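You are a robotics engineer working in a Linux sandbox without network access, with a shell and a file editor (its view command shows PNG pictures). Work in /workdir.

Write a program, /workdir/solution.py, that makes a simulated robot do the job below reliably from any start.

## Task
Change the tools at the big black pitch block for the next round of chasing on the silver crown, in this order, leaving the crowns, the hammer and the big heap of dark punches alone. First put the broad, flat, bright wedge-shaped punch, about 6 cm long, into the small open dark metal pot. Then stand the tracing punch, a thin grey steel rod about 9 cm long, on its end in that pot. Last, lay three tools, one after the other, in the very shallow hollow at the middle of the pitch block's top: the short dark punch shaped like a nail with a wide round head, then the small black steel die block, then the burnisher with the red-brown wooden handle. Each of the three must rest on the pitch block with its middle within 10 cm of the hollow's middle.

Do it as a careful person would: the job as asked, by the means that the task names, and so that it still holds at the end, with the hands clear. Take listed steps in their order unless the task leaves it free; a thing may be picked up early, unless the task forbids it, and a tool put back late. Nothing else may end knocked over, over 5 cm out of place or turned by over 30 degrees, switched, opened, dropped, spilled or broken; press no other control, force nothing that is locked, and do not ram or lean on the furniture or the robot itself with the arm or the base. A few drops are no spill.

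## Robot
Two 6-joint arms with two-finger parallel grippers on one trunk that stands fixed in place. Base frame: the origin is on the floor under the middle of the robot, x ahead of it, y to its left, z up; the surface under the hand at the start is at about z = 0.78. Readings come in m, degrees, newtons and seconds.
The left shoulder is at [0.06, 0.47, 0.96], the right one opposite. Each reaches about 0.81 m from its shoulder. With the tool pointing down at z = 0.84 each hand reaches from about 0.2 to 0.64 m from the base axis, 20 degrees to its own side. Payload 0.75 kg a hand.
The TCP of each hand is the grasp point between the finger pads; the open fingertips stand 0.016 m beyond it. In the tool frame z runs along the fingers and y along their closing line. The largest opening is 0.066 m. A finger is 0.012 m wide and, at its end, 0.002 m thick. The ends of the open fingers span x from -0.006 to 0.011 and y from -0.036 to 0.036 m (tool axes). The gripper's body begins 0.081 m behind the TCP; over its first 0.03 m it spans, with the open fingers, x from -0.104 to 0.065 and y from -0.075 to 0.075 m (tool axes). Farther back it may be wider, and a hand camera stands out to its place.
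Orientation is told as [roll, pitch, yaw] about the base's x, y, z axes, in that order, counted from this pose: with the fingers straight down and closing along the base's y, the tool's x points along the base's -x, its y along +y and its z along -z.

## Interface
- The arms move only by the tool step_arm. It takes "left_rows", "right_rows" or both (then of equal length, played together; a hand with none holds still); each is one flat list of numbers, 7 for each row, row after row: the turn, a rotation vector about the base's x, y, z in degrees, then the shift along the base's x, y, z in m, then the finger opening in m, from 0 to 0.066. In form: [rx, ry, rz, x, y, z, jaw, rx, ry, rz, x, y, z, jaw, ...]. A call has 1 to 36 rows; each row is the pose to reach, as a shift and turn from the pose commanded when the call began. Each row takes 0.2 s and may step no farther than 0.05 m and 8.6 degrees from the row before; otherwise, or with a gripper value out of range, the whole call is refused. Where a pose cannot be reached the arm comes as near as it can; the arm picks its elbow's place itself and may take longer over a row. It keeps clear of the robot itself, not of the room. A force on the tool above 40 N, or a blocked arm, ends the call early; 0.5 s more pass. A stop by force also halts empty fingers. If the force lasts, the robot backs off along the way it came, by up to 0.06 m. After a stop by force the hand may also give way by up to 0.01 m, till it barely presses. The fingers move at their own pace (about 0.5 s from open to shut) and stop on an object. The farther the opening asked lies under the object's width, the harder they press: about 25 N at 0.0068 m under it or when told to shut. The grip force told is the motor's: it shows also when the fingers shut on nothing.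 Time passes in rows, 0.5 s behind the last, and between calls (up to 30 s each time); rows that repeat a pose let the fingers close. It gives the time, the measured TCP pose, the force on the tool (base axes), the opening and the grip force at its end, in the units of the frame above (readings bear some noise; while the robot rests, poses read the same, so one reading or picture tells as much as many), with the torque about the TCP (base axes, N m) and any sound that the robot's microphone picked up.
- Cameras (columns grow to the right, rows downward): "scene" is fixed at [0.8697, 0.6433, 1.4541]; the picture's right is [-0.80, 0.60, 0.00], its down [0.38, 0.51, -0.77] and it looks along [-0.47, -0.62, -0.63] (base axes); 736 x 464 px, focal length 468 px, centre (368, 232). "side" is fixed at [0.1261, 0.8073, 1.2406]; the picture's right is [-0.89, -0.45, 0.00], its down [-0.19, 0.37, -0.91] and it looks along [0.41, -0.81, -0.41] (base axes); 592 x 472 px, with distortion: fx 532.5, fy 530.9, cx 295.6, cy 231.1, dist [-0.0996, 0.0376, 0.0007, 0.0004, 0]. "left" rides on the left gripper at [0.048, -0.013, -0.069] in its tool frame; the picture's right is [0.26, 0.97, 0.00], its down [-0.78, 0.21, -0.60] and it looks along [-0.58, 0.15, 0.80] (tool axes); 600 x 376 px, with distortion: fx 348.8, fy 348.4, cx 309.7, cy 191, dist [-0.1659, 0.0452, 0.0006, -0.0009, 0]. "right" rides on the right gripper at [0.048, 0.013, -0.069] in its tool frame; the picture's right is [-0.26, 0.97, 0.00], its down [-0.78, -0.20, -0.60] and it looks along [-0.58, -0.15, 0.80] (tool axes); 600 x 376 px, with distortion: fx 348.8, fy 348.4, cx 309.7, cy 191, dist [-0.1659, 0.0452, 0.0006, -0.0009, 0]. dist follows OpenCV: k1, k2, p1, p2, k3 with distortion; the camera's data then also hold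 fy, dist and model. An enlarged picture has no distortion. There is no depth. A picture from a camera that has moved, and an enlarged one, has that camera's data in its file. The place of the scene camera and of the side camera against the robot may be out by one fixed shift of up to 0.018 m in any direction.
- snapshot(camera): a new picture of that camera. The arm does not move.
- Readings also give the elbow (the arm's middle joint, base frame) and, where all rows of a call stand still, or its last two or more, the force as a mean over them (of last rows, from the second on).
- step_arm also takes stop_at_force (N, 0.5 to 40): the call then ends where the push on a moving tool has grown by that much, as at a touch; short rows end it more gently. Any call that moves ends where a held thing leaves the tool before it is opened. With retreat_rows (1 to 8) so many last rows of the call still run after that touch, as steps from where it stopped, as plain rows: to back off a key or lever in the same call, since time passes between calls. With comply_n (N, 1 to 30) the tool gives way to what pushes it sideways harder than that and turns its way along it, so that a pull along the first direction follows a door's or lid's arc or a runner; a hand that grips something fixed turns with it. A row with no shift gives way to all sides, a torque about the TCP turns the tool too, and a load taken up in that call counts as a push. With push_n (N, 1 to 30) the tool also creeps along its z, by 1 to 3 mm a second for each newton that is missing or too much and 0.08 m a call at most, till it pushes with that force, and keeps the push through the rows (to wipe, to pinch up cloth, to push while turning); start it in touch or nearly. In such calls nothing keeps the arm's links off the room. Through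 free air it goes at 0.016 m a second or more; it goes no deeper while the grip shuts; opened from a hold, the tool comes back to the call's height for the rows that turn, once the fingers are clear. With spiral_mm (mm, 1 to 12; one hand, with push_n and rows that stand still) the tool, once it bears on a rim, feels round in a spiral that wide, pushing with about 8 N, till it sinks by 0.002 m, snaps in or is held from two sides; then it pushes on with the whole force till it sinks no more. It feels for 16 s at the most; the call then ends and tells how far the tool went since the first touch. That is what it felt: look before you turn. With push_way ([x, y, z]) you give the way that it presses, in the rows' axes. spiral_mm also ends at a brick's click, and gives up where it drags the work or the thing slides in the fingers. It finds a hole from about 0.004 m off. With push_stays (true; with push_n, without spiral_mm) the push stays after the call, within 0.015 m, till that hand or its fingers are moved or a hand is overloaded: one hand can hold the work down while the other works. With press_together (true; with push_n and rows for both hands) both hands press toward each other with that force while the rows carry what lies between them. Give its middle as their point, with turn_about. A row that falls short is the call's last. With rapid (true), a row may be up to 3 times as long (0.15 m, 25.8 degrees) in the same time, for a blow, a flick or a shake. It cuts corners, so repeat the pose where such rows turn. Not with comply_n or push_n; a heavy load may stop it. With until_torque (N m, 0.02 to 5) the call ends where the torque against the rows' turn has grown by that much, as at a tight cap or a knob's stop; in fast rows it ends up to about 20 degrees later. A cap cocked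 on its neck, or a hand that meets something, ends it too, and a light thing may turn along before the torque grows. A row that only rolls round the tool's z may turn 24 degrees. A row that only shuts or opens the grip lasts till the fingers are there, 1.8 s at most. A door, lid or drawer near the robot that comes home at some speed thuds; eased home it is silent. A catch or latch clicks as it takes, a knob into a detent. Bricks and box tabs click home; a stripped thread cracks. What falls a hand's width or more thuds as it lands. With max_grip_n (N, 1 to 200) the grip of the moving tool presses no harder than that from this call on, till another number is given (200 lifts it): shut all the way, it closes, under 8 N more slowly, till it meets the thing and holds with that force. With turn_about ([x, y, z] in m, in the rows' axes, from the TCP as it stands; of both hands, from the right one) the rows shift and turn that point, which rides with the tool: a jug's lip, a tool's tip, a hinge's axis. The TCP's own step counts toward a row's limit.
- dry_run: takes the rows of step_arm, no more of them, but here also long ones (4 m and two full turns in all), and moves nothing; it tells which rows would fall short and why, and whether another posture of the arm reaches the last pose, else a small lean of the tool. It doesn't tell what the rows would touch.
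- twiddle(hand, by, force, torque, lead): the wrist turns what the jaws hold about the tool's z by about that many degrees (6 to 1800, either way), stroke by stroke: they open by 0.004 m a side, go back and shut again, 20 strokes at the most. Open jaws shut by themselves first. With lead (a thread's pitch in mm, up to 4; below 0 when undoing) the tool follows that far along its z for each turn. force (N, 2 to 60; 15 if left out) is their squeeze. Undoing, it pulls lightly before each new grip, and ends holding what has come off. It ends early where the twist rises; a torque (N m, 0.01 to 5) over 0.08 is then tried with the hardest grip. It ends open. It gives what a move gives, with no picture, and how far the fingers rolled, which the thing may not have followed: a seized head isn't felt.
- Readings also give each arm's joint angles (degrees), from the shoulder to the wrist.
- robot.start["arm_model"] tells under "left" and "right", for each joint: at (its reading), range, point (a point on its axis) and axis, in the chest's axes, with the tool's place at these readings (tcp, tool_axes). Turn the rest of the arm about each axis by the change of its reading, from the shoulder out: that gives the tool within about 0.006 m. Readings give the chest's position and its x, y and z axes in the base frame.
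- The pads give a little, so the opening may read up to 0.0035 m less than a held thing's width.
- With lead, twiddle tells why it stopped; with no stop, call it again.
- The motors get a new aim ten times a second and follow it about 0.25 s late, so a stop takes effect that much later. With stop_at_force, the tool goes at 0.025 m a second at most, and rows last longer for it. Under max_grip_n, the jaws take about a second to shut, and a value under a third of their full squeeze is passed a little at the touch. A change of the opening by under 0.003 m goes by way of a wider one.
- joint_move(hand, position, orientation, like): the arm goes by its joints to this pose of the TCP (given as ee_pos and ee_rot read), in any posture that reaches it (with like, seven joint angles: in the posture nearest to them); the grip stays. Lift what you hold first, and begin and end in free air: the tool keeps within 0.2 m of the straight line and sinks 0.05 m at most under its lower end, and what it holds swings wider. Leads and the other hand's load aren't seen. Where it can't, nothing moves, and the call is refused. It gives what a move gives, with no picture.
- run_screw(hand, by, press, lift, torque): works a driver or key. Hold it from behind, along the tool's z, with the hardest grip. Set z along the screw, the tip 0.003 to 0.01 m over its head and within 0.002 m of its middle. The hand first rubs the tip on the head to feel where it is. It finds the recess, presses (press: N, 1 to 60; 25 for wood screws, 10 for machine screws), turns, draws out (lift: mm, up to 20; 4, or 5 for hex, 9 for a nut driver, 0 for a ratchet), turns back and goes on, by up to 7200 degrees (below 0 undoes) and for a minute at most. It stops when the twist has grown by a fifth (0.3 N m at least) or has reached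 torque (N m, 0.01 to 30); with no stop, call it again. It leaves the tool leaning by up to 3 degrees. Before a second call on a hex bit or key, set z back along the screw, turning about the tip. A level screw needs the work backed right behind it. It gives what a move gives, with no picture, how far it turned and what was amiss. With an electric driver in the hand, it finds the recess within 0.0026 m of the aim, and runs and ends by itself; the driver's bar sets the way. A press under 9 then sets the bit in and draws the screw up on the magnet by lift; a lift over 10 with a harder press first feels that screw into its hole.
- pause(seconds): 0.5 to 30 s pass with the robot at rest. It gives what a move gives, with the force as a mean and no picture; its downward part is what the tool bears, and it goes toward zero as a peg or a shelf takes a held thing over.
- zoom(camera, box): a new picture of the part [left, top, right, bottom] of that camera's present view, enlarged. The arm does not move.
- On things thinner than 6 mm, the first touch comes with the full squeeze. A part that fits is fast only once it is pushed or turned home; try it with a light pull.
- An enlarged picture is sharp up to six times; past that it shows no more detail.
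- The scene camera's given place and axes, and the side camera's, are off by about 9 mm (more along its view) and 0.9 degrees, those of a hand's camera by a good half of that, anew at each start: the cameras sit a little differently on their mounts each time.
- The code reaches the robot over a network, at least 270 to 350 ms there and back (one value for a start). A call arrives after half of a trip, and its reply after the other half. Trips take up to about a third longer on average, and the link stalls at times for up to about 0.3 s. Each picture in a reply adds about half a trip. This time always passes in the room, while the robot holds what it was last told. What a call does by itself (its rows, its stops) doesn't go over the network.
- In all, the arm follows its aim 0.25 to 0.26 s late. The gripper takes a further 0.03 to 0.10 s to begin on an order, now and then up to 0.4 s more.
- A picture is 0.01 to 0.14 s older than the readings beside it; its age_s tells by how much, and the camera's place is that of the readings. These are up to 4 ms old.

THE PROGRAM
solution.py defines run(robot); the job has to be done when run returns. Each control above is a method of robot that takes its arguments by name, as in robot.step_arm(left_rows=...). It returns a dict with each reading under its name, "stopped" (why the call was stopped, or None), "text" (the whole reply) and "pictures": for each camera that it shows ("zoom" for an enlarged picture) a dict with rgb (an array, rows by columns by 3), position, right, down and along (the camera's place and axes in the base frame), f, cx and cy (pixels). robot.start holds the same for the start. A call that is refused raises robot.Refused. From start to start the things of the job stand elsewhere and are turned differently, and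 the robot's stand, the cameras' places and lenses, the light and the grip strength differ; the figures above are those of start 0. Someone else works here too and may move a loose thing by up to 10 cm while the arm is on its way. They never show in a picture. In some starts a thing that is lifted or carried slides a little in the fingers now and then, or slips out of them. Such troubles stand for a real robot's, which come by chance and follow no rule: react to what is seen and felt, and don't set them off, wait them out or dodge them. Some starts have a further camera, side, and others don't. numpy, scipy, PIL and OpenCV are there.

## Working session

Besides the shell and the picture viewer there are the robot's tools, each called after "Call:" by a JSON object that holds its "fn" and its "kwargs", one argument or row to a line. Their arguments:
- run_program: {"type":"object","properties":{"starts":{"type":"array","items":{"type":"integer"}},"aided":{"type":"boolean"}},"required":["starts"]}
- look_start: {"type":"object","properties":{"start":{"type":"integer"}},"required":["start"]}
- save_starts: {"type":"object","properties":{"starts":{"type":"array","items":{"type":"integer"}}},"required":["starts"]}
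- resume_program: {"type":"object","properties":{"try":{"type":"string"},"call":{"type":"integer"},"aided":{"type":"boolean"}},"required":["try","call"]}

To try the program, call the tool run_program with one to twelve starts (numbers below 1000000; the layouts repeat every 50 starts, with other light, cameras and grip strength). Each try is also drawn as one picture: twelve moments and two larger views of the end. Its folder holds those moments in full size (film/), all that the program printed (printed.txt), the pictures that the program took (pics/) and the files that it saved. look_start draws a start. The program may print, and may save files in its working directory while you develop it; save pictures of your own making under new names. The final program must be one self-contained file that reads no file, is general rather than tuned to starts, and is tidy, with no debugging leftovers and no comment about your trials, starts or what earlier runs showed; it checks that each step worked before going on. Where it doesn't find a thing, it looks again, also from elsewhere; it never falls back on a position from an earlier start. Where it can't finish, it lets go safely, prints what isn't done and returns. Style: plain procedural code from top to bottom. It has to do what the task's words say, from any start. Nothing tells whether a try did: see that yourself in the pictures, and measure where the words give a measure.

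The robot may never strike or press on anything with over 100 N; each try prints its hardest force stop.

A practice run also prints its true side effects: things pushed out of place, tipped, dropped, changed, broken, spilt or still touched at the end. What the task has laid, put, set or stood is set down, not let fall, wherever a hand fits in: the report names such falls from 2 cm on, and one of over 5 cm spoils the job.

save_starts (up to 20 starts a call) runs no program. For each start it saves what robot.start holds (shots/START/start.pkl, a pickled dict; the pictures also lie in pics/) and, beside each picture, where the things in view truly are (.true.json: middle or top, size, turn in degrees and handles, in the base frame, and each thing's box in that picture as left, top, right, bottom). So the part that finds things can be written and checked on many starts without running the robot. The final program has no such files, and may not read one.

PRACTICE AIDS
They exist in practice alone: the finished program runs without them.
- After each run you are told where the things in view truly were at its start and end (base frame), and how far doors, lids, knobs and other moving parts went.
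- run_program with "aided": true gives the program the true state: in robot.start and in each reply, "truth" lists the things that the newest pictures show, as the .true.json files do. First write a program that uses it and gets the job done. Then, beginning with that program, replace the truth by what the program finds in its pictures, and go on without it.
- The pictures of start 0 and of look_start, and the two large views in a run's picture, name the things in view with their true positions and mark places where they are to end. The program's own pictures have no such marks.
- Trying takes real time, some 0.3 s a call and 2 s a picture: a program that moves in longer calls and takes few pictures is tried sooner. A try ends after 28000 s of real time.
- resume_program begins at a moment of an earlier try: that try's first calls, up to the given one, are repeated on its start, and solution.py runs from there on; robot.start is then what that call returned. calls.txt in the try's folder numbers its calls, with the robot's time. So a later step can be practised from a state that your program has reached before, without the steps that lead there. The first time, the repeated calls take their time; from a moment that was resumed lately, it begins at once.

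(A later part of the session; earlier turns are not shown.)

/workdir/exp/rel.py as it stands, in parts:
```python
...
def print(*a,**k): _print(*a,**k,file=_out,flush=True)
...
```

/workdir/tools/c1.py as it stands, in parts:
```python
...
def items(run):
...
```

Call:
{"fn": "run_program", "kwargs": {
  "starts": [30,31,32,33,34,35,36,37,38,39],
  "aided": false
}}

```text
start 30: the program ran to its end; ended at 405 s after 218 calls; force stops 0; side effects: none; picture: runs/049_start30/film.png
truly, at the start (base frame, m): broad punch middle [0.48, 0.13, 0.854], turned -90.0 degrees; punch pot middle [0.558, 0.382, 0.807], turned -93.0 degrees; tracing punch middle [0.44, 0.01, 0.854], turned -90.0 degrees; punch pot top [0.558, 0.382, 0.784], turned -93.0 degrees; doming punch middle [0.468, 0.368, 0.785], turned 36.0 degrees; pitch block hollow top [0.555, 0.072, 0.842], turned 90.0 degrees; steel die block middle [0.355, 0.371, 0.788], turned -112.0 degrees; burnisher middle [0.491, -0.322, 0.788], turned -113.0 degrees; pitch block middle [0.518, 0.073, 0.819], turned 90.0 degrees; silver offcut middle [0.544, 0.105, 0.843], turned 90.0 degrees; middle left upper drawer middle [0.477, -0.125, 0.637], slid to 0.0 (shut 0.0, open 0.34)
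truly, at the end (base frame, m): broad punch middle [0.567, 0.373, 0.813], turned 133.0 degrees; punch pot middle [0.555, 0.386, 0.807], turned -91.0 degrees; tracing punch middle [0.54, 0.405, 0.824], turned -70.0 degrees; punch pot top [0.555, 0.386, 0.784], turned -91.0 degrees; doming punch middle [0.536, 0.058, 0.847], turned -33.0 degrees; pitch block hollow top [0.555, 0.072, 0.842], turned 90.0 degrees; steel die block middle [0.563, 0.142, 0.85], turned -30.0 degrees; burnisher middle [0.56, 0.013, 0.861], turned -148.0 degrees; scale tare button middle [0.594, 0.585, 0.799], slid to -0.0 (shut 0.0, open 0.002); silver offcut middle [0.544, 0.105, 0.843], turned 90.0 degrees
truly, parts that move: middle left upper drawer slides from 0 (shut) to 340 (open) mm: 0 at the start, 0 to 0 on the way, 0 at the end; scale tare button slides from 0 (shut) to 2 (open) mm: -0 at the start, -0 to -0 on the way, -0 at the end; far left upper drawer slides from 0 (shut) to 340 (open) mm: 0 at the start, 0 to 0 on the way, 0 at the end
All tools are changed.

start 31: the program ran to its end; ended at 437 s after 229 calls; force stops 0; side effects: none; picture: runs/049_start31/film.png
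truly, at the start (base frame, m): broad punch middle [0.48, 0.13, 0.854], turned -90.0 degrees; punch pot middle [0.577, 0.431, 0.807], turned 37.0 degrees; tracing punch middle [0.44, 0.01, 0.854], turned -90.0 degrees; punch pot top [0.577, 0.431, 0.784], turned 37.0 degrees; doming punch middle [0.499, 0.45, 0.785], turned 141.0 degrees; pitch block hollow top [0.555, 0.072, 0.842], turned 90.0 degrees; steel die block middle [0.348, 0.464, 0.788], turned 14.0 degrees; burnisher middle [0.643, -0.299, 0.788], turned -85.0 degrees; pitch block middle [0.518, 0.073, 0.819], turned 90.0 degrees; silver offcut middle [0.544, 0.105, 0.843], turned 90.0 degrees; middle left upper drawer middle [0.477, -0.125, 0.637], slid to 0.0 (shut 0.0, open 0.34)
truly, at the end (base frame, m): broad punch middle [0.581, 0.42, 0.812], turned 108.0 degrees; punch pot middle [0.577, 0.433, 0.807], turned 37.0 degrees; tracing punch middle [0.572, 0.457, 0.824], turned -71.0 degrees; punch pot top [0.577, 0.433, 0.784], turned 37.0 degrees; doming punch middle [0.555, 0.063, 0.847], turned 149.0 degrees; pitch block hollow top [0.555, 0.072, 0.842], turned 90.0 degrees; steel die block middle [0.566, 0.14, 0.85], turned 165.0 degrees; burnisher middle [0.55, 0.019, 0.861], turned -150.0 degrees; scale tare button middle [0.594, 0.585, 0.799], slid to -0.0 (shut 0.0, open 0.002); silver offcut middle [0.544, 0.105, 0.843], turned 90.0 degrees
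truly, parts that move: middle left upper drawer slides from 0 (shut) to 340 (open) mm: 0 at the start, 0 to 0 on the way, 0 at the end; scale tare button slides from 0 (shut) to 2 (open) mm: -0 at the start, -0 to -0 on the way, -0 at the end; far left upper drawer slides from 0 (shut) to 340 (open) mm: 0 at the start, 0 to 0 on the way, 0 at the end
All tools are changed.

start 32: the program ran to its end; ended at 431 s after 219 calls; force stops 0; side effects: none; picture: runs/049_start32/film.png
truly, at the start (base frame, m): broad punch middle [0.53, 0.08, 0.854], turned -90.0 degrees; punch pot middle [0.755, 0.386, 0.807], turned -66.0 degrees; tracing punch middle [0.49, -0.04, 0.854], turned -90.0 degrees; punch pot top [0.755, 0.386, 0.784], turned -66.0 degrees; doming punch middle [0.555, 0.313, 0.785], turned -49.0 degrees; pitch block hollow top [0.605, 0.022, 0.842], turned 90.0 degrees; steel die block middle [0.381, 0.384, 0.788], turned 79.0 degrees; burnisher middle [0.591, -0.416, 0.788], turned 35.0 degrees; pitch block middle [0.568, 0.023, 0.819], turned 90.0 degrees; silver offcut middle [0.594, 0.055, 0.843], turned 90.0 degrees
truly, at the end (base frame, m): broad punch middle [0.771, 0.38, 0.814], turned 160.0 degrees; punch pot middle [0.752, 0.387, 0.807], turned -65.0 degrees; tracing punch middle [0.731, 0.398, 0.824], turned -37.0 degrees; punch pot top [0.752, 0.387, 0.784], turned -65.0 degrees; doming punch middle [0.58, 0.017, 0.847], turned -49.0 degrees; pitch block hollow top [0.605, 0.022, 0.842], turned 90.0 degrees; steel die block middle [0.617, 0.091, 0.85], turned -46.0 degrees; burnisher middle [0.589, -0.044, 0.869], turned 45.0 degrees; scale tare button middle [0.644, 0.535, 0.799], slid to -0.0 (shut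 0.0, open 0.002); far left upper drawer middle [0.527, 0.395, 0.637], slid to 0.0 (shut 0.0, open 0.34)
truly, parts that move: scale tare button slides from 0 (shut) to 2 (open) mm: -0 at the start, -0 to -0 on the way, -0 at the end; middle left upper drawer slides from 0 (shut) to 340 (open) mm: 0 at the start, 0 to 0 on the way, 0 at the end; far left upper drawer slides from 0 (shut) to 340 (open) mm: 0 at the start, 0 to 0 on the way, 0 at the end; middle left lower drawer slides from 0 (shut) to 340 (open) mm: 0 at the start, 0 to 0 on the way, 0 at the end; middle right upper drawer slides from 0 (shut) to 340 (open) mm: 0 at the start, 0 to 0 on the way, 0 at the end
All tools are changed.

start 33: the program ran to its end; ended at 448 s after 242 calls; force stops 0; side effects: none; picture: runs/049_start33/film.png
truly, at the start (base frame, m): broad punch middle [0.43, 0.03, 0.854], turned -90.0 degrees; punch pot middle [0.587, 0.332, 0.807], turned 171.0 degrees; tracing punch middle [0.39, -0.09, 0.854], turned -90.0 degrees; punch pot top [0.587, 0.332, 0.784], turned 171.0 degrees; doming punch middle [0.471, 0.297, 0.785], turned 132.0 degrees; pitch block hollow top [0.505, -0.028, 0.842], turned 90.0 degrees; steel die block middle [0.318, 0.268, 0.788], turned -100.0 degrees; burnisher middle [0.478, -0.374, 0.788], turned 54.0 degrees; pitch block middle [0.468, -0.027, 0.819], turned 90.0 degrees; silver offcut middle [0.494, 0.005, 0.843], turned 90.0 degrees; scale tare button middle [0.544, 0.485, 0.799], slid to -0.0 (shut 0.0, open 0.002)
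truly, at the end (base frame, m): broad punch middle [0.59, 0.323, 0.812], turned 110.0 degrees; punch pot middle [0.586, 0.336, 0.807], turned 172.0 degrees; tracing punch middle [0.577, 0.359, 0.824], turned -74.0 degrees; punch pot top [0.586, 0.336, 0.784], turned 172.0 degrees; doming punch middle [0.507, -0.042, 0.848], turned 134.0 degrees; pitch block hollow top [0.505, -0.028, 0.842], turned 90.0 degrees; steel die block middle [0.514, 0.04, 0.85], turned -46.0 degrees; burnisher middle [0.504, -0.09, 0.862], turned 1.0 degrees; scale tare button middle [0.544, 0.485, 0.799], slid to -0.0 (shut 0.0, open 0.002); scale middle [0.63, 0.54, 0.789], turned -90.0 degrees
truly, parts that move: scale tare button slides from 0 (shut) to 2 (open) mm: -0 at the start, -0 to -0 on the way, -0 at the end
All tools are changed.

start 34: the program ran to its end; ended at 431 s after 221 calls; force stops 0; side effects: none; picture: runs/049_start34/film.png
truly, at the start (base frame, m): broad punch middle [0.48, 0.08, 0.854], turned -90.0 degrees; punch pot middle [0.525, 0.405, 0.807], turned -76.0 degrees; tracing punch middle [0.44, -0.04, 0.854], turned -90.0 degrees; punch pot top [0.525, 0.405, 0.784], turned -76.0 degrees; doming punch middle [0.494, 0.334, 0.785], turned -178.0 degrees; pitch block hollow top [0.555, 0.022, 0.842], turned 90.0 degrees; steel die block middle [0.398, 0.428, 0.788], turned 79.0 degrees; burnisher middle [0.635, -0.346, 0.788], turned 85.0 degrees; pitch block middle [0.518, 0.023, 0.819], turned 90.0 degrees; silver offcut middle [0.544, 0.055, 0.843], turned 90.0 degrees
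truly, at the end (base frame, m): broad punch middle [0.533, 0.395, 0.812], turned 122.0 degrees; punch pot middle [0.526, 0.406, 0.807], turned -76.0 degrees; tracing punch middle [0.526, 0.43, 0.823], turned -92.0 degrees; punch pot top [0.526, 0.406, 0.784], turned -76.0 degrees; doming punch middle [0.543, 0.014, 0.847], turned 135.0 degrees; pitch block hollow top [0.555, 0.022, 0.842], turned 90.0 degrees; steel die block middle [0.565, 0.088, 0.85], turned -31.0 degrees; burnisher middle [0.549, -0.032, 0.862], turned 15.0 degrees; scale tare button middle [0.594, 0.535, 0.799], slid to -0.0 (shut 0.0, open 0.002)
truly, parts that move: scale tare button slides from 0 (shut) to 2 (open) mm: -0 at the start, -0 to -0 on the way, -0 at the end; far left upper drawer slides from 0 (shut) to 340 (open) mm: 0 at the start, 0 to 0 on the way, 0 at the end
All tools are changed.

start 35: the program ran to its end; ended at 432 s after 229 calls; force stops 0; side effects: none; picture: runs/049_start35/film.png
truly, at the start (base frame, m): broad punch middle [0.48, 0.03, 0.854], turned -90.0 degrees; punch pot middle [0.587, 0.328, 0.807], turned 111.0 degrees; tracing punch middle [0.44, -0.09, 0.854], turned -90.0 degrees; punch pot top [0.587, 0.328, 0.784], turned 111.0 degrees; doming punch middle [0.455, 0.366, 0.785], turned 72.0 degrees; pitch block hollow top [0.555, -0.028, 0.842], turned 90.0 degrees; steel die block middle [0.407, 0.343, 0.788], turned -122.0 degrees; burnisher middle [0.582, -0.462, 0.788], turned -150.0 degrees; pitch block middle [0.518, -0.027, 0.819], turned 90.0 degrees; scale tare button middle [0.594, 0.485, 0.799], slid to -0.0 (shut 0.0, open 0.002)
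truly, at the end (base frame, m): broad punch middle [0.595, 0.32, 0.812], turned 133.0 degrees; punch pot middle [0.586, 0.33, 0.807], turned 112.0 degrees; tracing punch middle [0.571, 0.349, 0.824], turned -47.0 degrees; punch pot top [0.586, 0.33, 0.784], turned 112.0 degrees; doming punch middle [0.528, -0.033, 0.847], turned 132.0 degrees; pitch block hollow top [0.555, -0.028, 0.842], turned 90.0 degrees; steel die block middle [0.566, 0.04, 0.85], turned 135.0 degrees; burnisher middle [0.557, -0.078, 0.86], turned -135.0 degrees; scale tare button middle [0.594, 0.485, 0.799], slid to -0.0 (shut 0.0, open 0.002); scale middle [0.68, 0.54, 0.789], turned -90.0 degrees
truly, parts that move: scale tare button slides from 0 (shut) to 2 (open) mm: -0 at the start, -0 to -0 on the way, -0 at the end; middle left upper drawer slides from 0 (shut) to 340 (open) mm: 0 at the start, 0 to 0 on the way, 0 at the end
All tools are changed.

start 36: the program ran to its end; ended at 427 s after 229 calls; force stops 0; side effects: none; picture: runs/049_start36/film.png
truly, at the start (base frame, m): broad punch middle [0.48, 0.03, 0.854], turned -90.0 degrees; punch pot middle [0.602, 0.317, 0.807], turned -45.0 degrees; tracing punch middle [0.44, -0.09, 0.854], turned -90.0 degrees; punch pot top [0.602, 0.317, 0.784], turned -45.0 degrees; doming punch middle [0.501, 0.286, 0.785], turned 69.0 degrees; pitch block hollow top [0.555, -0.028, 0.842], turned 90.0 degrees; steel die block middle [0.346, 0.291, 0.788], turned -90.0 degrees; burnisher middle [0.603, -0.363, 0.788], turned -176.0 degrees; pitch block middle [0.518, -0.027, 0.819], turned 90.0 degrees; silver offcut middle [0.544, 0.005, 0.843], turned 90.0 degrees; scale tare button middle [0.594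, 0.485, 0.799], slid to -0.0 (shut 0.0, open 0.002); middle left upper drawer middle [0.477, -0.225, 0.637], slid to 0.0 (shut 0.0, open 0.34)
truly, at the end (base frame, m): broad punch middle [0.605, 0.31, 0.812], turned 114.0 degrees; punch pot middle [0.6, 0.322, 0.807], turned -45.0 degrees; tracing punch middle [0.593, 0.345, 0.824], turned -67.0 degrees; punch pot top [0.6, 0.322, 0.784], turned -45.0 degrees; doming punch middle [0.53, 0.036, 0.848], turned -31.0 degrees; pitch block hollow top [0.555, -0.028, 0.842], turned 90.0 degrees; steel die block middle [0.586, 0.027, 0.852], turned -45.0 degrees; burnisher middle [0.531, -0.09, 0.86], turned -134.0 degrees; scale tare button middle [0.594, 0.485, 0.799], slid to -0.0 (shut 0.0, open 0.002); scale middle [0.68, 0.54, 0.789], turned -90.0 degrees
truly, parts that move: scale tare button slides from 0 (shut) to 2 (open) mm: -0 at the start, -0 to -0 on the way, -0 at the end; middle left upper drawer slides from 0 (shut) to 340 (open) mm: 0 at the start, 0 to 0 on the way, 0 at the end
All tools are changed.

start 37: the program ran to its end; ended at 423 s after 217 calls; force stops 0; side effects: none; picture: runs/049_start37/film.png
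truly, at the start (base frame, m): broad punch middle [0.48, 0.03, 0.854], turned -90.0 degrees; punch pot middle [0.663, 0.36, 0.807], turned -104.0 degrees; tracing punch middle [0.44, -0.09, 0.854], turned -90.0 degrees; punch pot top [0.663, 0.36, 0.784], turned -104.0 degrees; doming punch middle [0.451, 0.345, 0.785], turned 3.0 degrees; pitch block hollow top [0.555, -0.028, 0.842], turned 90.0 degrees; steel die block middle [0.351, 0.321, 0.788], turned 53.0 degrees; burnisher middle [0.601, -0.389, 0.788], turned 10.0 degrees; pitch block middle [0.518, -0.027, 0.819], turned 90.0 degrees; silver offcut middle [0.544, 0.005, 0.843], turned 90.0 degrees; middle left upper drawer middle [0.477, -0.225, 0.637], slid to 0.0 (shut 0.0, open 0.34)
truly, at the end (base frame, m): broad punch middle [0.673, 0.351, 0.813], turned 138.0 degrees; punch pot middle [0.66, 0.362, 0.807], turned -106.0 degrees; tracing punch middle [0.642, 0.379, 0.824], turned -42.0 degrees; punch pot top [0.66, 0.362, 0.784], turned -106.0 degrees; doming punch middle [0.529, -0.03, 0.847], turned -52.0 degrees; pitch block hollow top [0.555, -0.028, 0.842], turned 90.0 degrees; steel die block middle [0.565, 0.038, 0.85], turned 134.0 degrees; burnisher middle [0.551, -0.075, 0.862], turned 45.0 degrees; scale tare button middle [0.594, 0.485, 0.799], slid to -0.0 (shut 0.0, open 0.002); scale middle [0.68, 0.54, 0.789], turned -90.0 degrees
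truly, parts that move: middle left upper drawer slides from 0 (shut) to 340 (open) mm: 0 at the start, 0 to 0 on the way, 0 at the end; scale tare button slides from 0 (shut) to 2 (open) mm: -0 at the start, -0 to -0 on the way, -0 at the end; far left upper drawer slides from 0 (shut) to 340 (open) mm: 0 at the start, 0 to 0 on the way, 0 at the end
All tools are changed.

start 38: the program ran to its end; ended at 428 s after 214 calls; force stops 0; side effects: none; picture: runs/049_start38/film.png
truly, at the start (base frame, m): broad punch middle [0.48, 0.08, 0.854], turned -90.0 degrees; punch pot middle [0.552, 0.332, 0.807], turned 2.0 degrees; tracing punch middle [0.44, -0.04, 0.854], turned -90.0 degrees; punch pot top [0.552, 0.332, 0.784], turned 2.0 degrees; doming punch middle [0.469, 0.388, 0.785], turned 117.0 degrees; pitch block hollow top [0.555, 0.022, 0.842], turned 90.0 degrees; steel die block middle [0.357, 0.365, 0.788], turned 46.0 degrees; burnisher middle [0.58, -0.405, 0.788], turned 51.0 degrees; pitch block middle [0.518, 0.023, 0.819], turned 90.0 degrees; middle left upper drawer middle [0.477, -0.175, 0.637], slid to 0.0 (shut 0.0, open 0.34)
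truly, at the end (base frame, m): broad punch middle [0.555, 0.324, 0.812], turned 114.0 degrees; punch pot middle [0.549, 0.337, 0.807], turned 1.0 degrees; tracing punch middle [0.541, 0.36, 0.824], turned -63.0 degrees; punch pot top [0.549, 0.337, 0.784], turned 1.0 degrees; doming punch middle [0.545, 0.011, 0.847], turned 135.0 degrees; pitch block hollow top [0.555, 0.022, 0.842], turned 90.0 degrees; steel die block middle [0.564, 0.09, 0.85], turned 149.0 degrees; burnisher middle [0.55, -0.04, 0.863], turned 30.0 degrees; scale tare button middle [0.594, 0.535, 0.799], slid to -0.0 (shut 0.0, open 0.002)
truly, parts that move: middle left upper drawer slides from 0 (shut) to 340 (open) mm: 0 at the start, 0 to 0 on the way, 0 at the end; scale tare button slides from 0 (shut) to 2 (open) mm: -0 at the start, -0 to -0 on the way, -0 at the end
All tools are changed.

start 39: the program ran to its end; ended at 415 s after 218 calls; force stops 0; side effects: none; picture: runs/049_start39/film.png
truly, at the start (base frame, m): broad punch middle [0.43, 0.08, 0.854], turned -90.0 degrees; punch pot middle [0.712, 0.365, 0.807], turned 56.0 degrees; tracing punch middle [0.39, -0.04, 0.854], turned -90.0 degrees; punch pot top [0.712, 0.365, 0.784], turned 56.0 degrees; doming punch middle [0.495, 0.379, 0.785], turned 29.0 degrees; pitch block hollow top [0.505, 0.022, 0.842], turned 90.0 degrees; steel die block middle [0.365, 0.325, 0.788], turned -63.0 degrees; burnisher middle [0.58, -0.366, 0.788], turned -98.0 degrees; pitch block middle [0.468, 0.023, 0.819], turned 90.0 degrees; silver offcut middle [0.494, 0.055, 0.843], turned 90.0 degrees; scale tare button middle [0.544, 0.535, 0.799], slid to -0.0 (shut 0.0, open 0.002)
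truly, at the end (base frame, m): broad punch middle [0.724, 0.358, 0.813], turned 137.0 degrees; punch pot middle [0.71, 0.367, 0.807], turned 56.0 degrees; tracing punch middle [0.696, 0.387, 0.824], turned -50.0 degrees; punch pot top [0.71, 0.367, 0.784], turned 56.0 degrees; doming punch middle [0.506, 0.013, 0.847], turned 134.0 degrees; pitch block hollow top [0.505, 0.022, 0.842], turned 90.0 degrees; steel die block middle [0.516, 0.093, 0.85], turned -29.0 degrees; burnisher middle [0.506, -0.036, 0.862], turned 17.0 degrees; scale tare button middle [0.544, 0.535, 0.799], slid to -0.0 (shut 0.0, open 0.002); scale middle [0.63, 0.59, 0.789], turned -90.0 degrees
truly, parts that move: scale tare button slides from 0 (shut) to 2 (open) mm: -0 at the start, -0 to -0 on the way, -0 at the end
All tools are changed.
```

```bash
cd /workdir && cp solution.py final_v2.py && cp -r src src_ctx7; ls runs/049_start36 runs/049_start36/film; for s in 30 31 32 33 34 35 36 37 38 39; do echo "$s: $(cat runs/049_start$s/printed.txt | tr '\n' '|')"; done
python - <<'E'
import numpy as np
# start: pot0, pot1, broad, rod, hollow, nail, die, burnisher
D={30:([.558,.382],[.555,.386],[.567,.373,.813],[.54,.405,.824],[.555,.072],[.536,.058],[.563,.142],[.56,.013]),
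31:([.577,.431],[.577,.433],[.581,.42,.812],[.572,.457,.824],[.555,.072],[.555,.063],[.566,.14],[.55,.019]),
32:([.755,.386],[.752,.387],[.771,.38,.814],[.731,.398,.824],[.605,.022],[.58,.017],[.617,.091],[.589,-.044]),
33:([.587,.332],[.586,.336],[.59,.323,.812],[.577,.359,.824],[.505,-.028],[.507,-.042],[.514,.04],[.504,-.09]),
34:([.525,.405],[.526,.406],[.533,.395,.812],[.526,.43,.823],[.555,.022],[.543,.014],[.565,.088],[.549,-.032]),
35:([.587,.328],[.586,.33],[.595,.32,.812],[.571,.349,.824],[.555,-.028],[.528,-.033],[.566,.04],[.557,-.078]),
36:([.602,.317],[.6,.322],[.605,.31,.812],[.593,.345,.824],[.555,-.028],[.53,.036],[.586,.027],[.531,-.09]),
37:([.663,.36],[.66,.362],[.673,.351,.813],[.642,.379,.824],[.555,-.028],[.529,-.03],[.565,.038],[.551,-.075]),
38:([.552,.332],[.549,.337],[.555,.324,.812],[.541,.36,.824],[.555,.022],[.545,.011],[.564,.09],[.55,-.04]),
39:([.712,.365],[.71,.367],[.724,.358,.813],[.696,.387,.824],[.505,.022],[.506,.013],[.516,.093],[.506,-.036])}
d=lambda a,b:1000*np.hypot(*(np.array(a[:2])-b[:2]))
for s,(p0,p1,b,r,h,n,di,bu) in D.items():
    print(s,'pot moved %.0f | broad %.0f rod %.0f from pot axis | nail %.0f die %.0f burnisher %.0f from hollow'%(d(p0,p1),d(b,p1),d(r,p1),d(n,h),d(di,h),d(bu,h)))
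E
```

```text
runs/049_start36:
calls.txt
film
film.png
pics
printed.txt
solution.py

runs/049_start36/film:
00_0s.png
01_26s.png
02_44s.png
03_74s.png
04_120s.png
05_150s.png
06_181s.png
07_213s.png
08_253s.png
09_316s.png
10_370s.png
11_427s.png
30: All tools are changed.|
31: All tools are changed.|
32: All tools are changed.|
33: All tools are changed.|
34: All tools are changed.|
35: All tools are changed.|
36: All tools are changed.|
37: All tools are changed.|
38: All tools are changed.|
39: All tools are changed.|
30 pot moved 5 | broad 18 rod 24 from pot axis | nail 24 die 70 burnisher 59 from hollow
31 pot moved 2 | broad 14 rod 25 from pot axis | nail 9 die 69 burnisher 53 from hollow
32 pot moved 3 | broad 20 rod 24 from pot axis | nail 25 die 70 burnisher 68 from hollow
33 pot moved 4 | broad 14 rod 25 from pot axis | nail 14 die 69 burnisher 62 from hollow
34 pot moved 1 | broad 13 rod 24 from pot axis | nail 14 die 67 burnisher 54 from hollow
35 pot moved 2 | broad 13 rod 24 from pot axis | nail 27 die 69 burnisher 50 from hollow
36 pot moved 5 | broad 13 rod 24 from pot axis | nail 69 die 63 burnisher 66 from hollow
37 pot moved 4 | broad 17 rod 25 from pot axis | nail 26 die 67 burnisher 47 from hollow
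38 pot moved 6 | broad 14 rod 24 from pot axis | nail 15 die 69 burnisher 62 from hollow
39 pot moved 3 | broad 17 rod 24 from pot axis | nail 9 die 72 burnisher 58 from hollow
```

View /workdir/runs/049_start36/film.png

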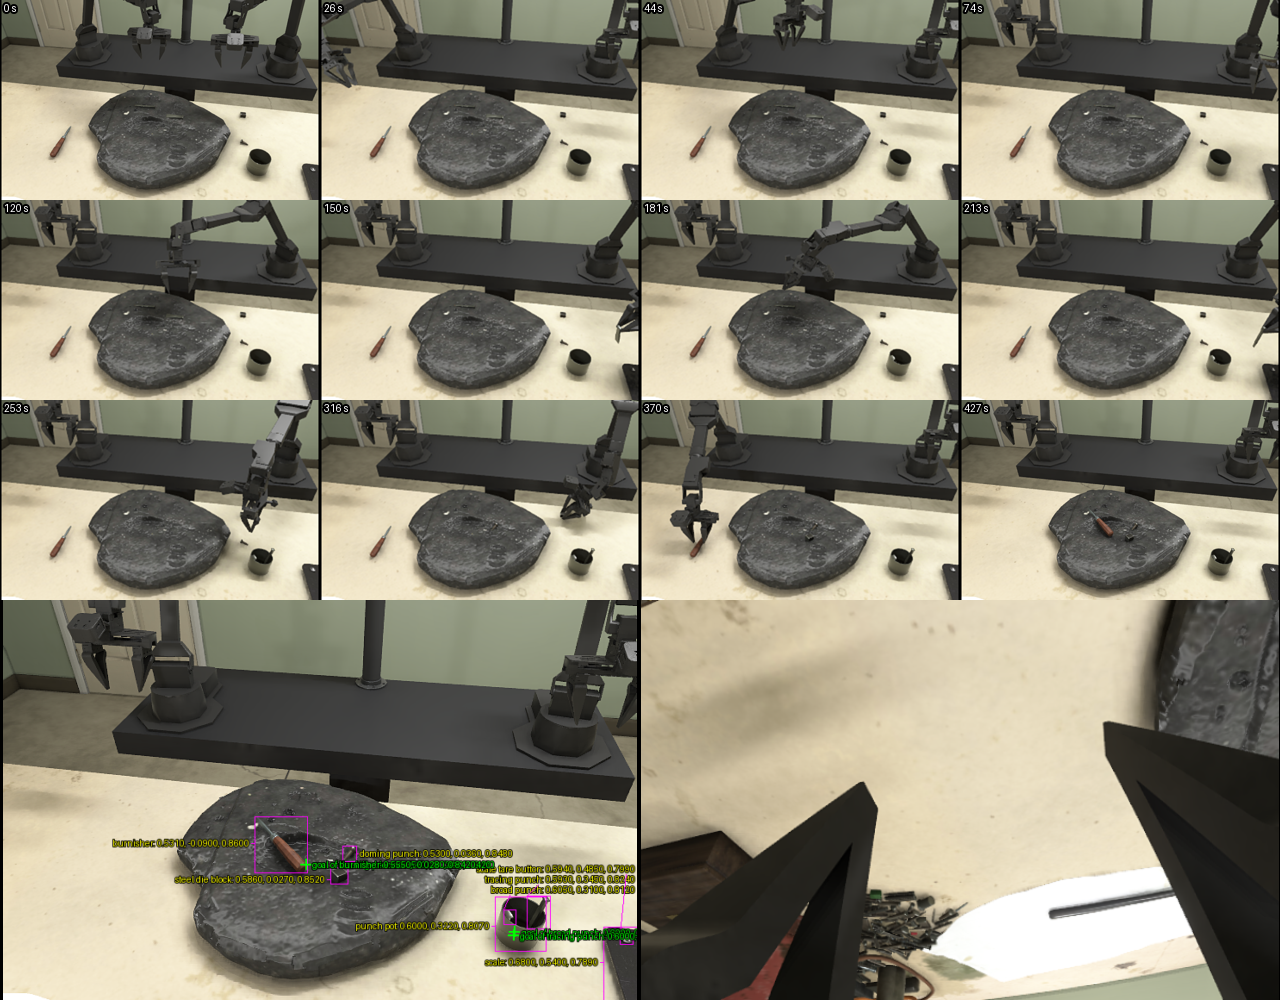

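View /workdir/runs/049_start32/film.png

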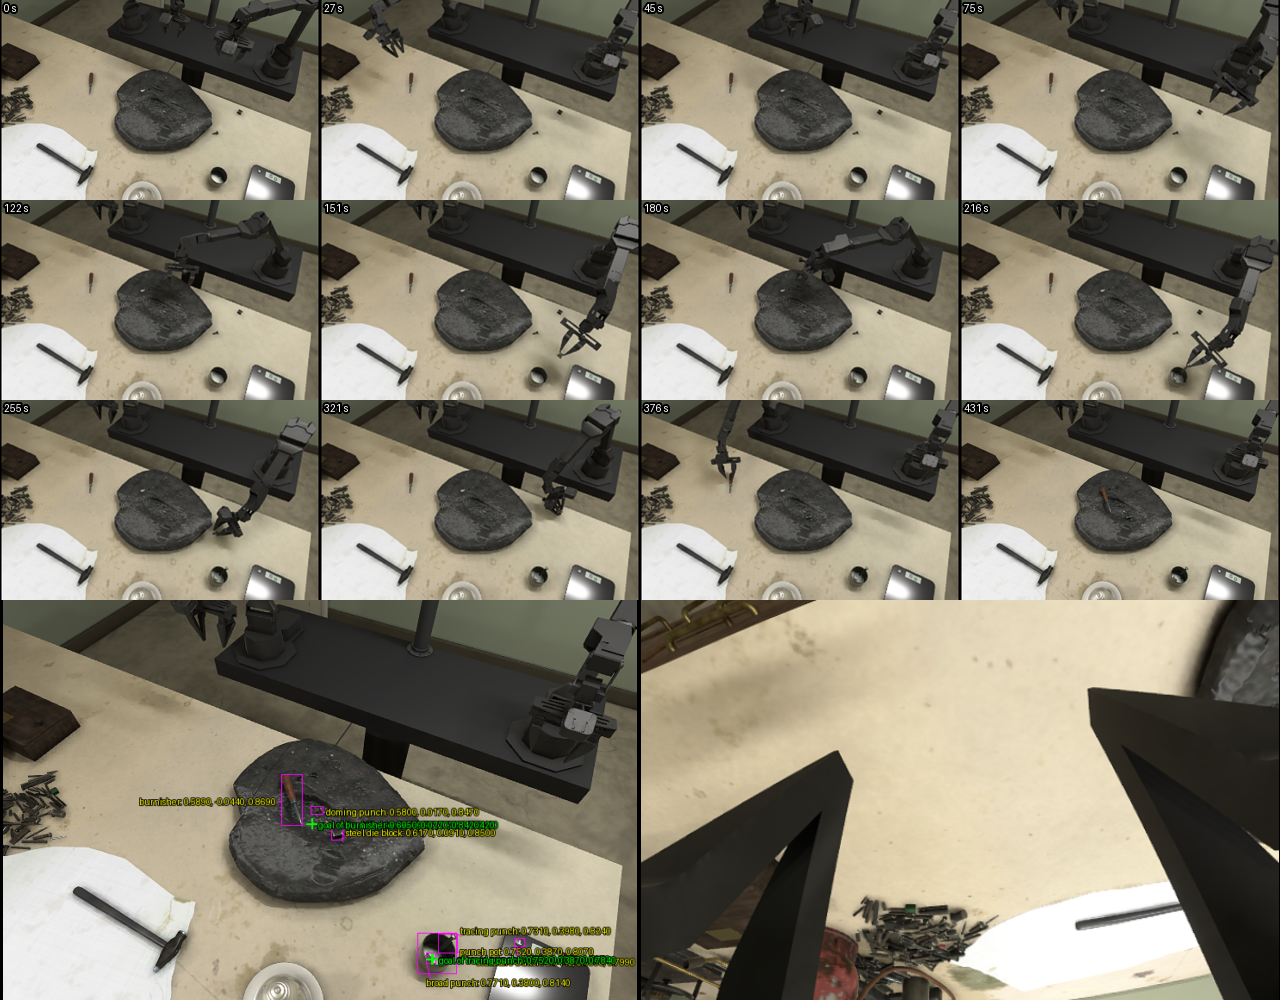

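Call:
{"fn": "run_program", "kwargs": {
  "starts": [40,41,42,43,44,45,46,47,48,49],
  "aided": false
}}

```text
start 40: the program ran to its end; ended at 416 s after 218 calls; force stops 0; side effects: none; picture: runs/050_start40/film.png
truly, at the start (base frame, m): broad punch middle [0.53, 0.08, 0.854], turned -90.0 degrees; punch pot middle [0.706, 0.36, 0.807], turned 100.0 degrees; tracing punch middle [0.49, -0.04, 0.854], turned -90.0 degrees; punch pot top [0.706, 0.36, 0.784], turned 100.0 degrees; doming punch middle [0.59, 0.366, 0.785], turned 154.0 degrees; pitch block hollow top [0.605, 0.022, 0.842], turned 90.0 degrees; steel die block middle [0.392, 0.349, 0.788], turned -116.0 degrees; burnisher middle [0.603, -0.389, 0.788], turned -38.0 degrees; pitch block middle [0.568, 0.023, 0.819], turned 90.0 degrees; middle left upper drawer middle [0.527, -0.175, 0.637], slid to 0.0 (shut 0.0, open 0.34)
truly, at the end (base frame, m): broad punch middle [0.717, 0.352, 0.813], turned 141.0 degrees; punch pot middle [0.703, 0.362, 0.807], turned 100.0 degrees; tracing punch middle [0.685, 0.378, 0.824], turned -41.0 degrees; punch pot top [0.703, 0.362, 0.784], turned 100.0 degrees; doming punch middle [0.581, 0.022, 0.847], turned 146.0 degrees; pitch block hollow top [0.605, 0.022, 0.842], turned 90.0 degrees; steel die block middle [0.625, 0.088, 0.851], turned 151.0 degrees; burnisher middle [0.601, -0.032, 0.862], turned 45.0 degrees; scale tare button middle [0.644, 0.535, 0.799], slid to -0.0 (shut 0.0, open 0.002)
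truly, parts that move: middle left upper drawer slides from 0 (shut) to 340 (open) mm: 0 at the start, 0 to 0 on the way, 0 at the end; scale tare button slides from 0 (shut) to 2 (open) mm: -0 at the start, -0 to -0 on the way, -0 at the end; far left upper drawer slides from 0 (shut) to 340 (open) mm: 0 at the start, 0 to 0 on the way, 0 at the end
All tools are changed.

start 41: the program ran to its end; ended at 418 s after 222 calls; force stops 0; side effects: none; picture: runs/050_start41/film.png
truly, at the start (base frame, m): broad punch middle [0.53, 0.13, 0.854], turned -90.0 degrees; punch pot middle [0.681, 0.488, 0.807], turned -159.0 degrees; tracing punch middle [0.49, 0.01, 0.854], turned -90.0 degrees; punch pot top [0.681, 0.488, 0.784], turned -159.0 degrees; doming punch middle [0.563, 0.457, 0.785], turned -5.0 degrees; pitch block hollow top [0.605, 0.072, 0.842], turned 90.0 degrees; steel die block middle [0.465, 0.414, 0.788], turned -127.0 degrees; burnisher middle [0.603, -0.306, 0.788], turned 118.0 degrees; pitch block middle [0.568, 0.073, 0.819], turned 90.0 degrees; silver offcut middle [0.594, 0.105, 0.843], turned 90.0 degrees; middle left upper drawer middle [0.527, -0.125, 0.637], slid to 0.0 (shut 0.0, open 0.34); scale tare button middle [0.644, 0.585, 0.799], slid to -0.0 (shut 0.0, open 0.002)
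truly, at the end (base frame, m): broad punch middle [0.69, 0.48, 0.812], turned 136.0 degrees; punch pot middle [0.68, 0.49, 0.807], turned -160.0 degrees; tracing punch middle [0.665, 0.509, 0.824], turned -48.0 degrees; punch pot top [0.68, 0.49, 0.784], turned -160.0 degrees; doming punch middle [0.595, 0.059, 0.847], turned -29.0 degrees; pitch block hollow top [0.605, 0.072, 0.842], turned 90.0 degrees; steel die block middle [0.615, 0.14, 0.85], turned -120.0 degrees; burnisher middle [0.575, 0.014, 0.861], turned -149.0 degrees; scale tare button middle [0.644, 0.585, 0.799], slid to -0.0 (shut 0.0, open 0.002)
truly, parts that move: middle left upper drawer slides from 0 (shut) to 340 (open) mm: 0 at the start, 0 to 0 on the way, 0 at the end; scale tare button slides from 0 (shut) to 2 (open) mm: -0 at the start, -0 to -0 on the way, -0 at the end; far left upper drawer slides from 0 (shut) to 340 (open) mm: 0 at the start, 0 to 0 on the way, 0 at the end
All tools are changed.

start 42: the program ran to its end; ended at 430 s after 222 calls; force stops 0; side effects: none; picture: runs/050_start42/film.png
truly, at the start (base frame, m): broad punch middle [0.48, 0.13, 0.854], turned -90.0 degrees; punch pot middle [0.744, 0.465, 0.807], turned 66.0 degrees; tracing punch middle [0.44, 0.01, 0.854], turned -90.0 degrees; punch pot top [0.744, 0.465, 0.784], turned 66.0 degrees; doming punch middle [0.452, 0.459, 0.785], turned 128.0 degrees; pitch block hollow top [0.555, 0.072, 0.842], turned 90.0 degrees; steel die block middle [0.336, 0.392, 0.788], turned -100.0 degrees; burnisher middle [0.534, -0.269, 0.788], turned 161.0 degrees; pitch block middle [0.518, 0.073, 0.819], turned 90.0 degrees
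truly, at the end (base frame, m): broad punch middle [0.759, 0.458, 0.814], turned 154.0 degrees; punch pot middle [0.74, 0.466, 0.807], turned 65.0 degrees; tracing punch middle [0.717, 0.477, 0.824], turned -30.0 degrees; punch pot top [0.74, 0.466, 0.784], turned 65.0 degrees; doming punch middle [0.542, 0.06, 0.847], turned 150.0 degrees; pitch block hollow top [0.555, 0.072, 0.842], turned 90.0 degrees; steel die block middle [0.563, 0.141, 0.85], turned -31.0 degrees; burnisher middle [0.529, 0.007, 0.873], turned 30.0 degrees; scale tare button middle [0.594, 0.585, 0.799], slid to -0.0 (shut 0.0, open 0.002); silver offcut middle [0.544, 0.105, 0.843], turned 90.0 degrees
truly, parts that move: scale tare button slides from 0 (shut) to 2 (open) mm: -0 at the start, -0 to -0 on the way, -0 at the end; far left upper drawer slides from 0 (shut) to 340 (open) mm: 0 at the start, 0 to 0 on the way, 0 at the end
All tools are changed.

start 43: the program ran to its end; ended at 435 s after 219 calls; force stops 0; side effects: none; picture: runs/050_start43/film.png
truly, at the start (base frame, m): broad punch middle [0.43, 0.08, 0.854], turned -90.0 degrees; punch pot middle [0.668, 0.43, 0.807], turned 126.0 degrees; tracing punch middle [0.39, -0.04, 0.854], turned -90.0 degrees; punch pot top [0.668, 0.43, 0.784], turned 126.0 degrees; doming punch middle [0.49, 0.313, 0.785], turned -45.0 degrees; pitch block hollow top [0.505, 0.022, 0.842], turned 90.0 degrees; steel die block middle [0.369, 0.425, 0.788], turned -61.0 degrees; burnisher middle [0.508, -0.421, 0.788], turned -149.0 degrees; pitch block middle [0.468, 0.023, 0.819], turned 90.0 degrees; silver offcut middle [0.494, 0.055, 0.843], turned 90.0 degrees
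truly, at the end (base frame, m): broad punch middle [0.678, 0.438, 0.813], turned -144.0 degrees; punch pot middle [0.665, 0.428, 0.807], turned 128.0 degrees; tracing punch middle [0.647, 0.411, 0.824], turned 38.0 degrees; punch pot top [0.665, 0.428, 0.784], turned 128.0 degrees; doming punch middle [0.5, 0.007, 0.847], turned -34.0 degrees; pitch block hollow top [0.505, 0.022, 0.842], turned 90.0 degrees; steel die block middle [0.519, 0.087, 0.85], turned -31.0 degrees; burnisher middle [0.503, -0.042, 0.862], turned 15.0 degrees; scale tare button middle [0.544, 0.535, 0.799], slid to -0.0 (shut 0.0, open 0.002); scale middle [0.63, 0.59, 0.789], turned -90.0 degrees
truly, parts that move: scale tare button slides from 0 (shut) to 2 (open) mm: -0 at the start, -0 to -0 on the way, -0 at the end
All tools are changed.

start 44: the program ran to its end; ended at 437 s after 231 calls; force stops 0; side effects: none; picture: runs/050_start44/film.png
truly, at the start (base frame, m): broad punch middle [0.48, 0.03, 0.854], turned -90.0 degrees; punch pot middle [0.501, 0.377, 0.807], turned -173.0 degrees; tracing punch middle [0.44, -0.09, 0.854], turned -90.0 degrees; punch pot top [0.501, 0.377, 0.784], turned -173.0 degrees; doming punch middle [0.523, 0.283, 0.785], turned -143.0 degrees; pitch block hollow top [0.555, -0.028, 0.842], turned 90.0 degrees; steel die block middle [0.414, 0.296, 0.788], turned 87.0 degrees; burnisher middle [0.592, -0.459, 0.788], turned -165.0 degrees; pitch block middle [0.518, -0.027, 0.819], turned 90.0 degrees; scale tare button middle [0.594, 0.485, 0.799], slid to -0.0 (shut 0.0, open 0.002)
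truly, at the end (base frame, m): broad punch middle [0.508, 0.367, 0.812], turned 124.0 degrees; punch pot middle [0.501, 0.379, 0.807], turned -173.0 degrees; tracing punch middle [0.497, 0.403, 0.824], turned -81.0 degrees; punch pot top [0.501, 0.379, 0.784], turned -173.0 degrees; doming punch middle [0.542, -0.046, 0.847], turned -44.0 degrees; pitch block hollow top [0.555, -0.028, 0.842], turned 90.0 degrees; steel die block middle [0.565, 0.04, 0.85], turned 60.0 degrees; burnisher middle [0.551, -0.092, 0.861], turned -151.0 degrees; scale tare button middle [0.594, 0.485, 0.799], slid to -0.0 (shut 0.0, open 0.002); scale middle [0.68, 0.54, 0.789], turned -90.0 degrees
truly, parts that move: scale tare button slides from 0 (shut) to 2 (open) mm: -0 at the start, -0 to -0 on the way, -0 at the end; middle left upper drawer slides from 0 (shut) to 340 (open) mm: 0 at the start, 0 to 0 on the way, 0 at the end
All tools are changed.

start 45: the program ran to its end; ended at 423 s after 218 calls; force stops 0; side effects: none; picture: runs/050_start45/film.png
truly, at the start (base frame, m): broad punch middle [0.48, 0.03, 0.854], turned -90.0 degrees; punch pot middle [0.649, 0.349, 0.807], turned -48.0 degrees; tracing punch middle [0.44, -0.09, 0.854], turned -90.0 degrees; punch pot top [0.649, 0.349, 0.784], turned -48.0 degrees; doming punch middle [0.523, 0.3, 0.785], turned 172.0 degrees; pitch block hollow top [0.555, -0.028, 0.842], turned 90.0 degrees; steel die block middle [0.364, 0.325, 0.788], turned 139.0 degrees; burnisher middle [0.535, -0.459, 0.788], turned 114.0 degrees; pitch block middle [0.518, -0.027, 0.819], turned 90.0 degrees; silver offcut middle [0.544, 0.005, 0.843], turned 90.0 degrees; middle left upper drawer middle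 [0.477, -0.225, 0.637], slid to 0.0 (shut 0.0, open 0.34)
truly, at the end (base frame, m): broad punch middle [0.653, 0.342, 0.812], turned 121.0 degrees; punch pot middle [0.647, 0.353, 0.807], turned -47.0 degrees; tracing punch middle [0.635, 0.375, 0.824], turned -60.0 degrees; punch pot top [0.647, 0.353, 0.784], turned -47.0 degrees; doming punch middle [0.53, -0.031, 0.847], turned 136.0 degrees; pitch block hollow top [0.555, -0.028, 0.842], turned 90.0 degrees; steel die block middle [0.576, 0.041, 0.851], turned 47.0 degrees; burnisher middle [0.549, -0.079, 0.863], turned 31.0 degrees; scale tare button middle [0.594, 0.485, 0.799], slid to -0.0 (shut 0.0, open 0.002); scale middle [0.68, 0.54, 0.789], turned -90.0 degrees
truly, parts that move: middle left upper drawer slides from 0 (shut) to 340 (open) mm: 0 at the start, 0 to 0 on the way, 0 at the end; scale tare button slides from 0 (shut) to 2 (open) mm: -0 at the start, -0 to -0 on the way, -0 at the end; far left upper drawer slides from 0 (shut) to 340 (open) mm: 0 at the start, 0 to 0 on the way, 0 at the end
All tools are changed.

start 46: the program ran to its end; ended at 244 s after 114 calls; force stops 0; side effects: none; picture: runs/050_start46/film.png
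truly, at the start (base frame, m): broad punch middle [0.43, 0.03, 0.854], turned -90.0 degrees; punch pot middle [0.521, 0.357, 0.807], turned -127.0 degrees; tracing punch middle [0.39, -0.09, 0.854], turned -90.0 degrees; punch pot top [0.521, 0.357, 0.784], turned -127.0 degrees; doming punch middle [0.353, 0.362, 0.785], turned -85.0 degrees; pitch block hollow top [0.505, -0.028, 0.842], turned 90.0 degrees; steel die block middle [0.313, 0.377, 0.788], turned 73.0 degrees; burnisher middle [0.488, -0.547, 0.788], turned -142.0 degrees; pitch block middle [0.468, -0.027, 0.819], turned 90.0 degrees; silver offcut middle [0.494, 0.005, 0.843], turned 90.0 degrees
truly, at the end (base frame, m): broad punch middle [0.528, 0.348, 0.813], turned 131.0 degrees; punch pot middle [0.518, 0.36, 0.807], turned -125.0 degrees; tracing punch middle [0.502, 0.378, 0.824], turned -50.0 degrees; punch pot top [0.518, 0.36, 0.784], turned -125.0 degrees; doming punch middle [0.353, 0.362, 0.785], turned -85.0 degrees; pitch block hollow top [0.505, -0.028, 0.842], turned 90.0 degrees; steel die block middle [0.313, 0.377, 0.788], turned 73.0 degrees; burnisher middle [0.488, -0.547, 0.788], turned -142.0 degrees; scale middle [0.63, 0.54, 0.789], turned -90.0 degrees
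truly, parts that move: far left upper drawer slides from 0 (shut) to 340 (open) mm: 0 at the start, 0 to 0 on the way, 0 at the end; scale tare button slides from 0 (shut) to 2 (open) mm: -0 at the start, -0 to -0 on the way, -0 at the end
Not done: nail punch, die block, burnisher

start 47: the program ran to its end; ended at 382 s after 188 calls; force stops 0; side effects: none; picture: runs/050_start47/film.png
truly, at the start (base frame, m): broad punch middle [0.53, 0.13, 0.854], turned -90.0 degrees; punch pot middle [0.784, 0.406, 0.807], turned 140.0 degrees; tracing punch middle [0.49, 0.01, 0.854], turned -90.0 degrees; punch pot top [0.784, 0.406, 0.784], turned 140.0 degrees; doming punch middle [0.573, 0.426, 0.785], turned 22.0 degrees; pitch block hollow top [0.605, 0.072, 0.842], turned 90.0 degrees; steel die block middle [0.45, 0.409, 0.788], turned 59.0 degrees; burnisher middle [0.77, -0.276, 0.788], turned 4.0 degrees; pitch block middle [0.568, 0.073, 0.819], turned 90.0 degrees; middle left upper drawer middle [0.527, -0.125, 0.637], slid to 0.0 (shut 0.0, open 0.34)
truly, at the end (base frame, m): broad punch middle [0.792, 0.401, 0.812], turned 148.0 degrees; punch pot middle [0.78, 0.407, 0.807], turned 138.0 degrees; tracing punch middle [0.759, 0.42, 0.824], turned -36.0 degrees; punch pot top [0.78, 0.407, 0.784], turned 138.0 degrees; doming punch middle [0.579, 0.075, 0.847], turned 116.0 degrees; pitch block hollow top [0.605, 0.072, 0.842], turned 90.0 degrees; steel die block middle [0.616, 0.138, 0.85], turned 135.0 degrees; burnisher middle [0.77, -0.276, 0.788], turned 4.0 degrees; scale tare button middle [0.644, 0.585, 0.799], slid to -0.0 (shut 0.0, open 0.002)
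truly, parts that move: middle left upper drawer slides from 0 (shut) to 340 (open) mm: 0 at the start, 0 to 0 on the way, 0 at the end; scale tare button slides from 0 (shut) to 2 (open) mm: -0 at the start, -0 to -0 on the way, -0 at the end; far left upper drawer slides from 0 (shut) to 340 (open) mm: 0 at the start, 0 to 0 on the way, 0 at the end
Not done: burnisher

start 48: the program ran to its end; ended at 410 s after 220 calls; force stops 0; side effects: none; picture: runs/050_start48/film.png
truly, at the start (base frame, m): broad punch middle [0.43, 0.13, 0.854], turned -90.0 degrees; punch pot middle [0.629, 0.488, 0.807], turned 20.0 degrees; tracing punch middle [0.39, 0.01, 0.854], turned -90.0 degrees; punch pot top [0.629, 0.488, 0.784], turned 20.0 degrees; doming punch middle [0.379, 0.443, 0.785], turned -104.0 degrees; pitch block hollow top [0.505, 0.072, 0.842], turned 90.0 degrees; steel die block middle [0.285, 0.409, 0.788], turned 133.0 degrees; burnisher middle [0.565, -0.381, 0.788], turned -60.0 degrees; pitch block middle [0.468, 0.073, 0.819], turned 90.0 degrees; silver offcut middle [0.494, 0.105, 0.843], turned 90.0 degrees; middle left upper drawer middle [0.427, -0.125, 0.637], slid to 0.0 (shut 0.0, open 0.34)
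truly, at the end (base frame, m): broad punch middle [0.635, 0.479, 0.813], turned 126.0 degrees; punch pot middle [0.626, 0.491, 0.807], turned 20.0 degrees; tracing punch middle [0.612, 0.512, 0.824], turned -46.0 degrees; punch pot top [0.626, 0.491, 0.784], turned 20.0 degrees; doming punch middle [0.506, 0.058, 0.848], turned -14.0 degrees; pitch block hollow top [0.505, 0.072, 0.842], turned 90.0 degrees; steel die block middle [0.513, 0.144, 0.85], turned -45.0 degrees; burnisher middle [0.501, 0.005, 0.863], turned 14.0 degrees; scale tare button middle [0.544, 0.585, 0.799], slid to -0.0 (shut 0.0, open 0.002); silver offcut middle [0.494, 0.105, 0.843], turned 90.0 degrees; scale middle [0.63, 0.64, 0.789], turned -90.0 degrees
truly, parts that move: middle left upper drawer slides from 0 (shut) to 340 (open) mm: 0 at the start, 0 to 0 on the way, 0 at the end; scale tare button slides from 0 (shut) to 2 (open) mm: -0 at the start, -0 to -0 on the way, -0 at the end; far left upper drawer slides from 0 (shut) to 340 (open) mm: 0 at the start, 0 to 0 on the way, 0 at the end
All tools are changed.

start 49: the program ran to its end; ended at 427 s after 216 calls; force stops 0; side effects: none; picture: runs/050_start49/film.png
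truly, at the start (base frame, m): broad punch middle [0.53, 0.03, 0.854], turned -90.0 degrees; punch pot middle [0.711, 0.383, 0.807], turned -97.0 degrees; tracing punch middle [0.49, -0.09, 0.854], turned -90.0 degrees; punch pot top [0.711, 0.383, 0.784], turned -97.0 degrees; doming punch middle [0.51, 0.35, 0.785], turned -84.0 degrees; pitch block hollow top [0.605, -0.028, 0.842], turned 90.0 degrees; steel die block middle [0.463, 0.29, 0.788], turned -167.0 degrees; burnisher middle [0.711, -0.531, 0.788], turned -66.0 degrees; pitch block middle [0.568, -0.027, 0.819], turned 90.0 degrees; silver offcut middle [0.594, 0.005, 0.843], turned 90.0 degrees
truly, at the end (base frame, m): broad punch middle [0.722, 0.384, 0.812], turned -169.0 degrees; punch pot middle [0.708, 0.381, 0.807], turned -98.0 degrees; tracing punch middle [0.686, 0.371, 0.824], turned 18.0 degrees; punch pot top [0.708, 0.381, 0.784], turned -98.0 degrees; doming punch middle [0.577, -0.036, 0.848], turned 131.0 degrees; pitch block hollow top [0.605, -0.028, 0.842], turned 90.0 degrees; steel die block middle [0.579, 0.034, 0.851], turned 117.0 degrees; burnisher middle [0.601, -0.082, 0.862], turned 46.0 degrees; scale tare button middle [0.644, 0.485, 0.799], slid to -0.0 (shut 0.0, open 0.002)
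truly, parts that move: middle left upper drawer slides from 0 (shut) to 340 (open) mm: 0 at the start, 0 to 0 on the way, 0 at the end; scale tare button slides from 0 (shut) to 2 (open) mm: -0 at the start, -0 to -0 on the way, -0 at the end; far left upper drawer slides from 0 (shut) to 340 (open) mm: 0 at the start, 0 to 0 on the way, 0 at the end
All tools are changed.
```

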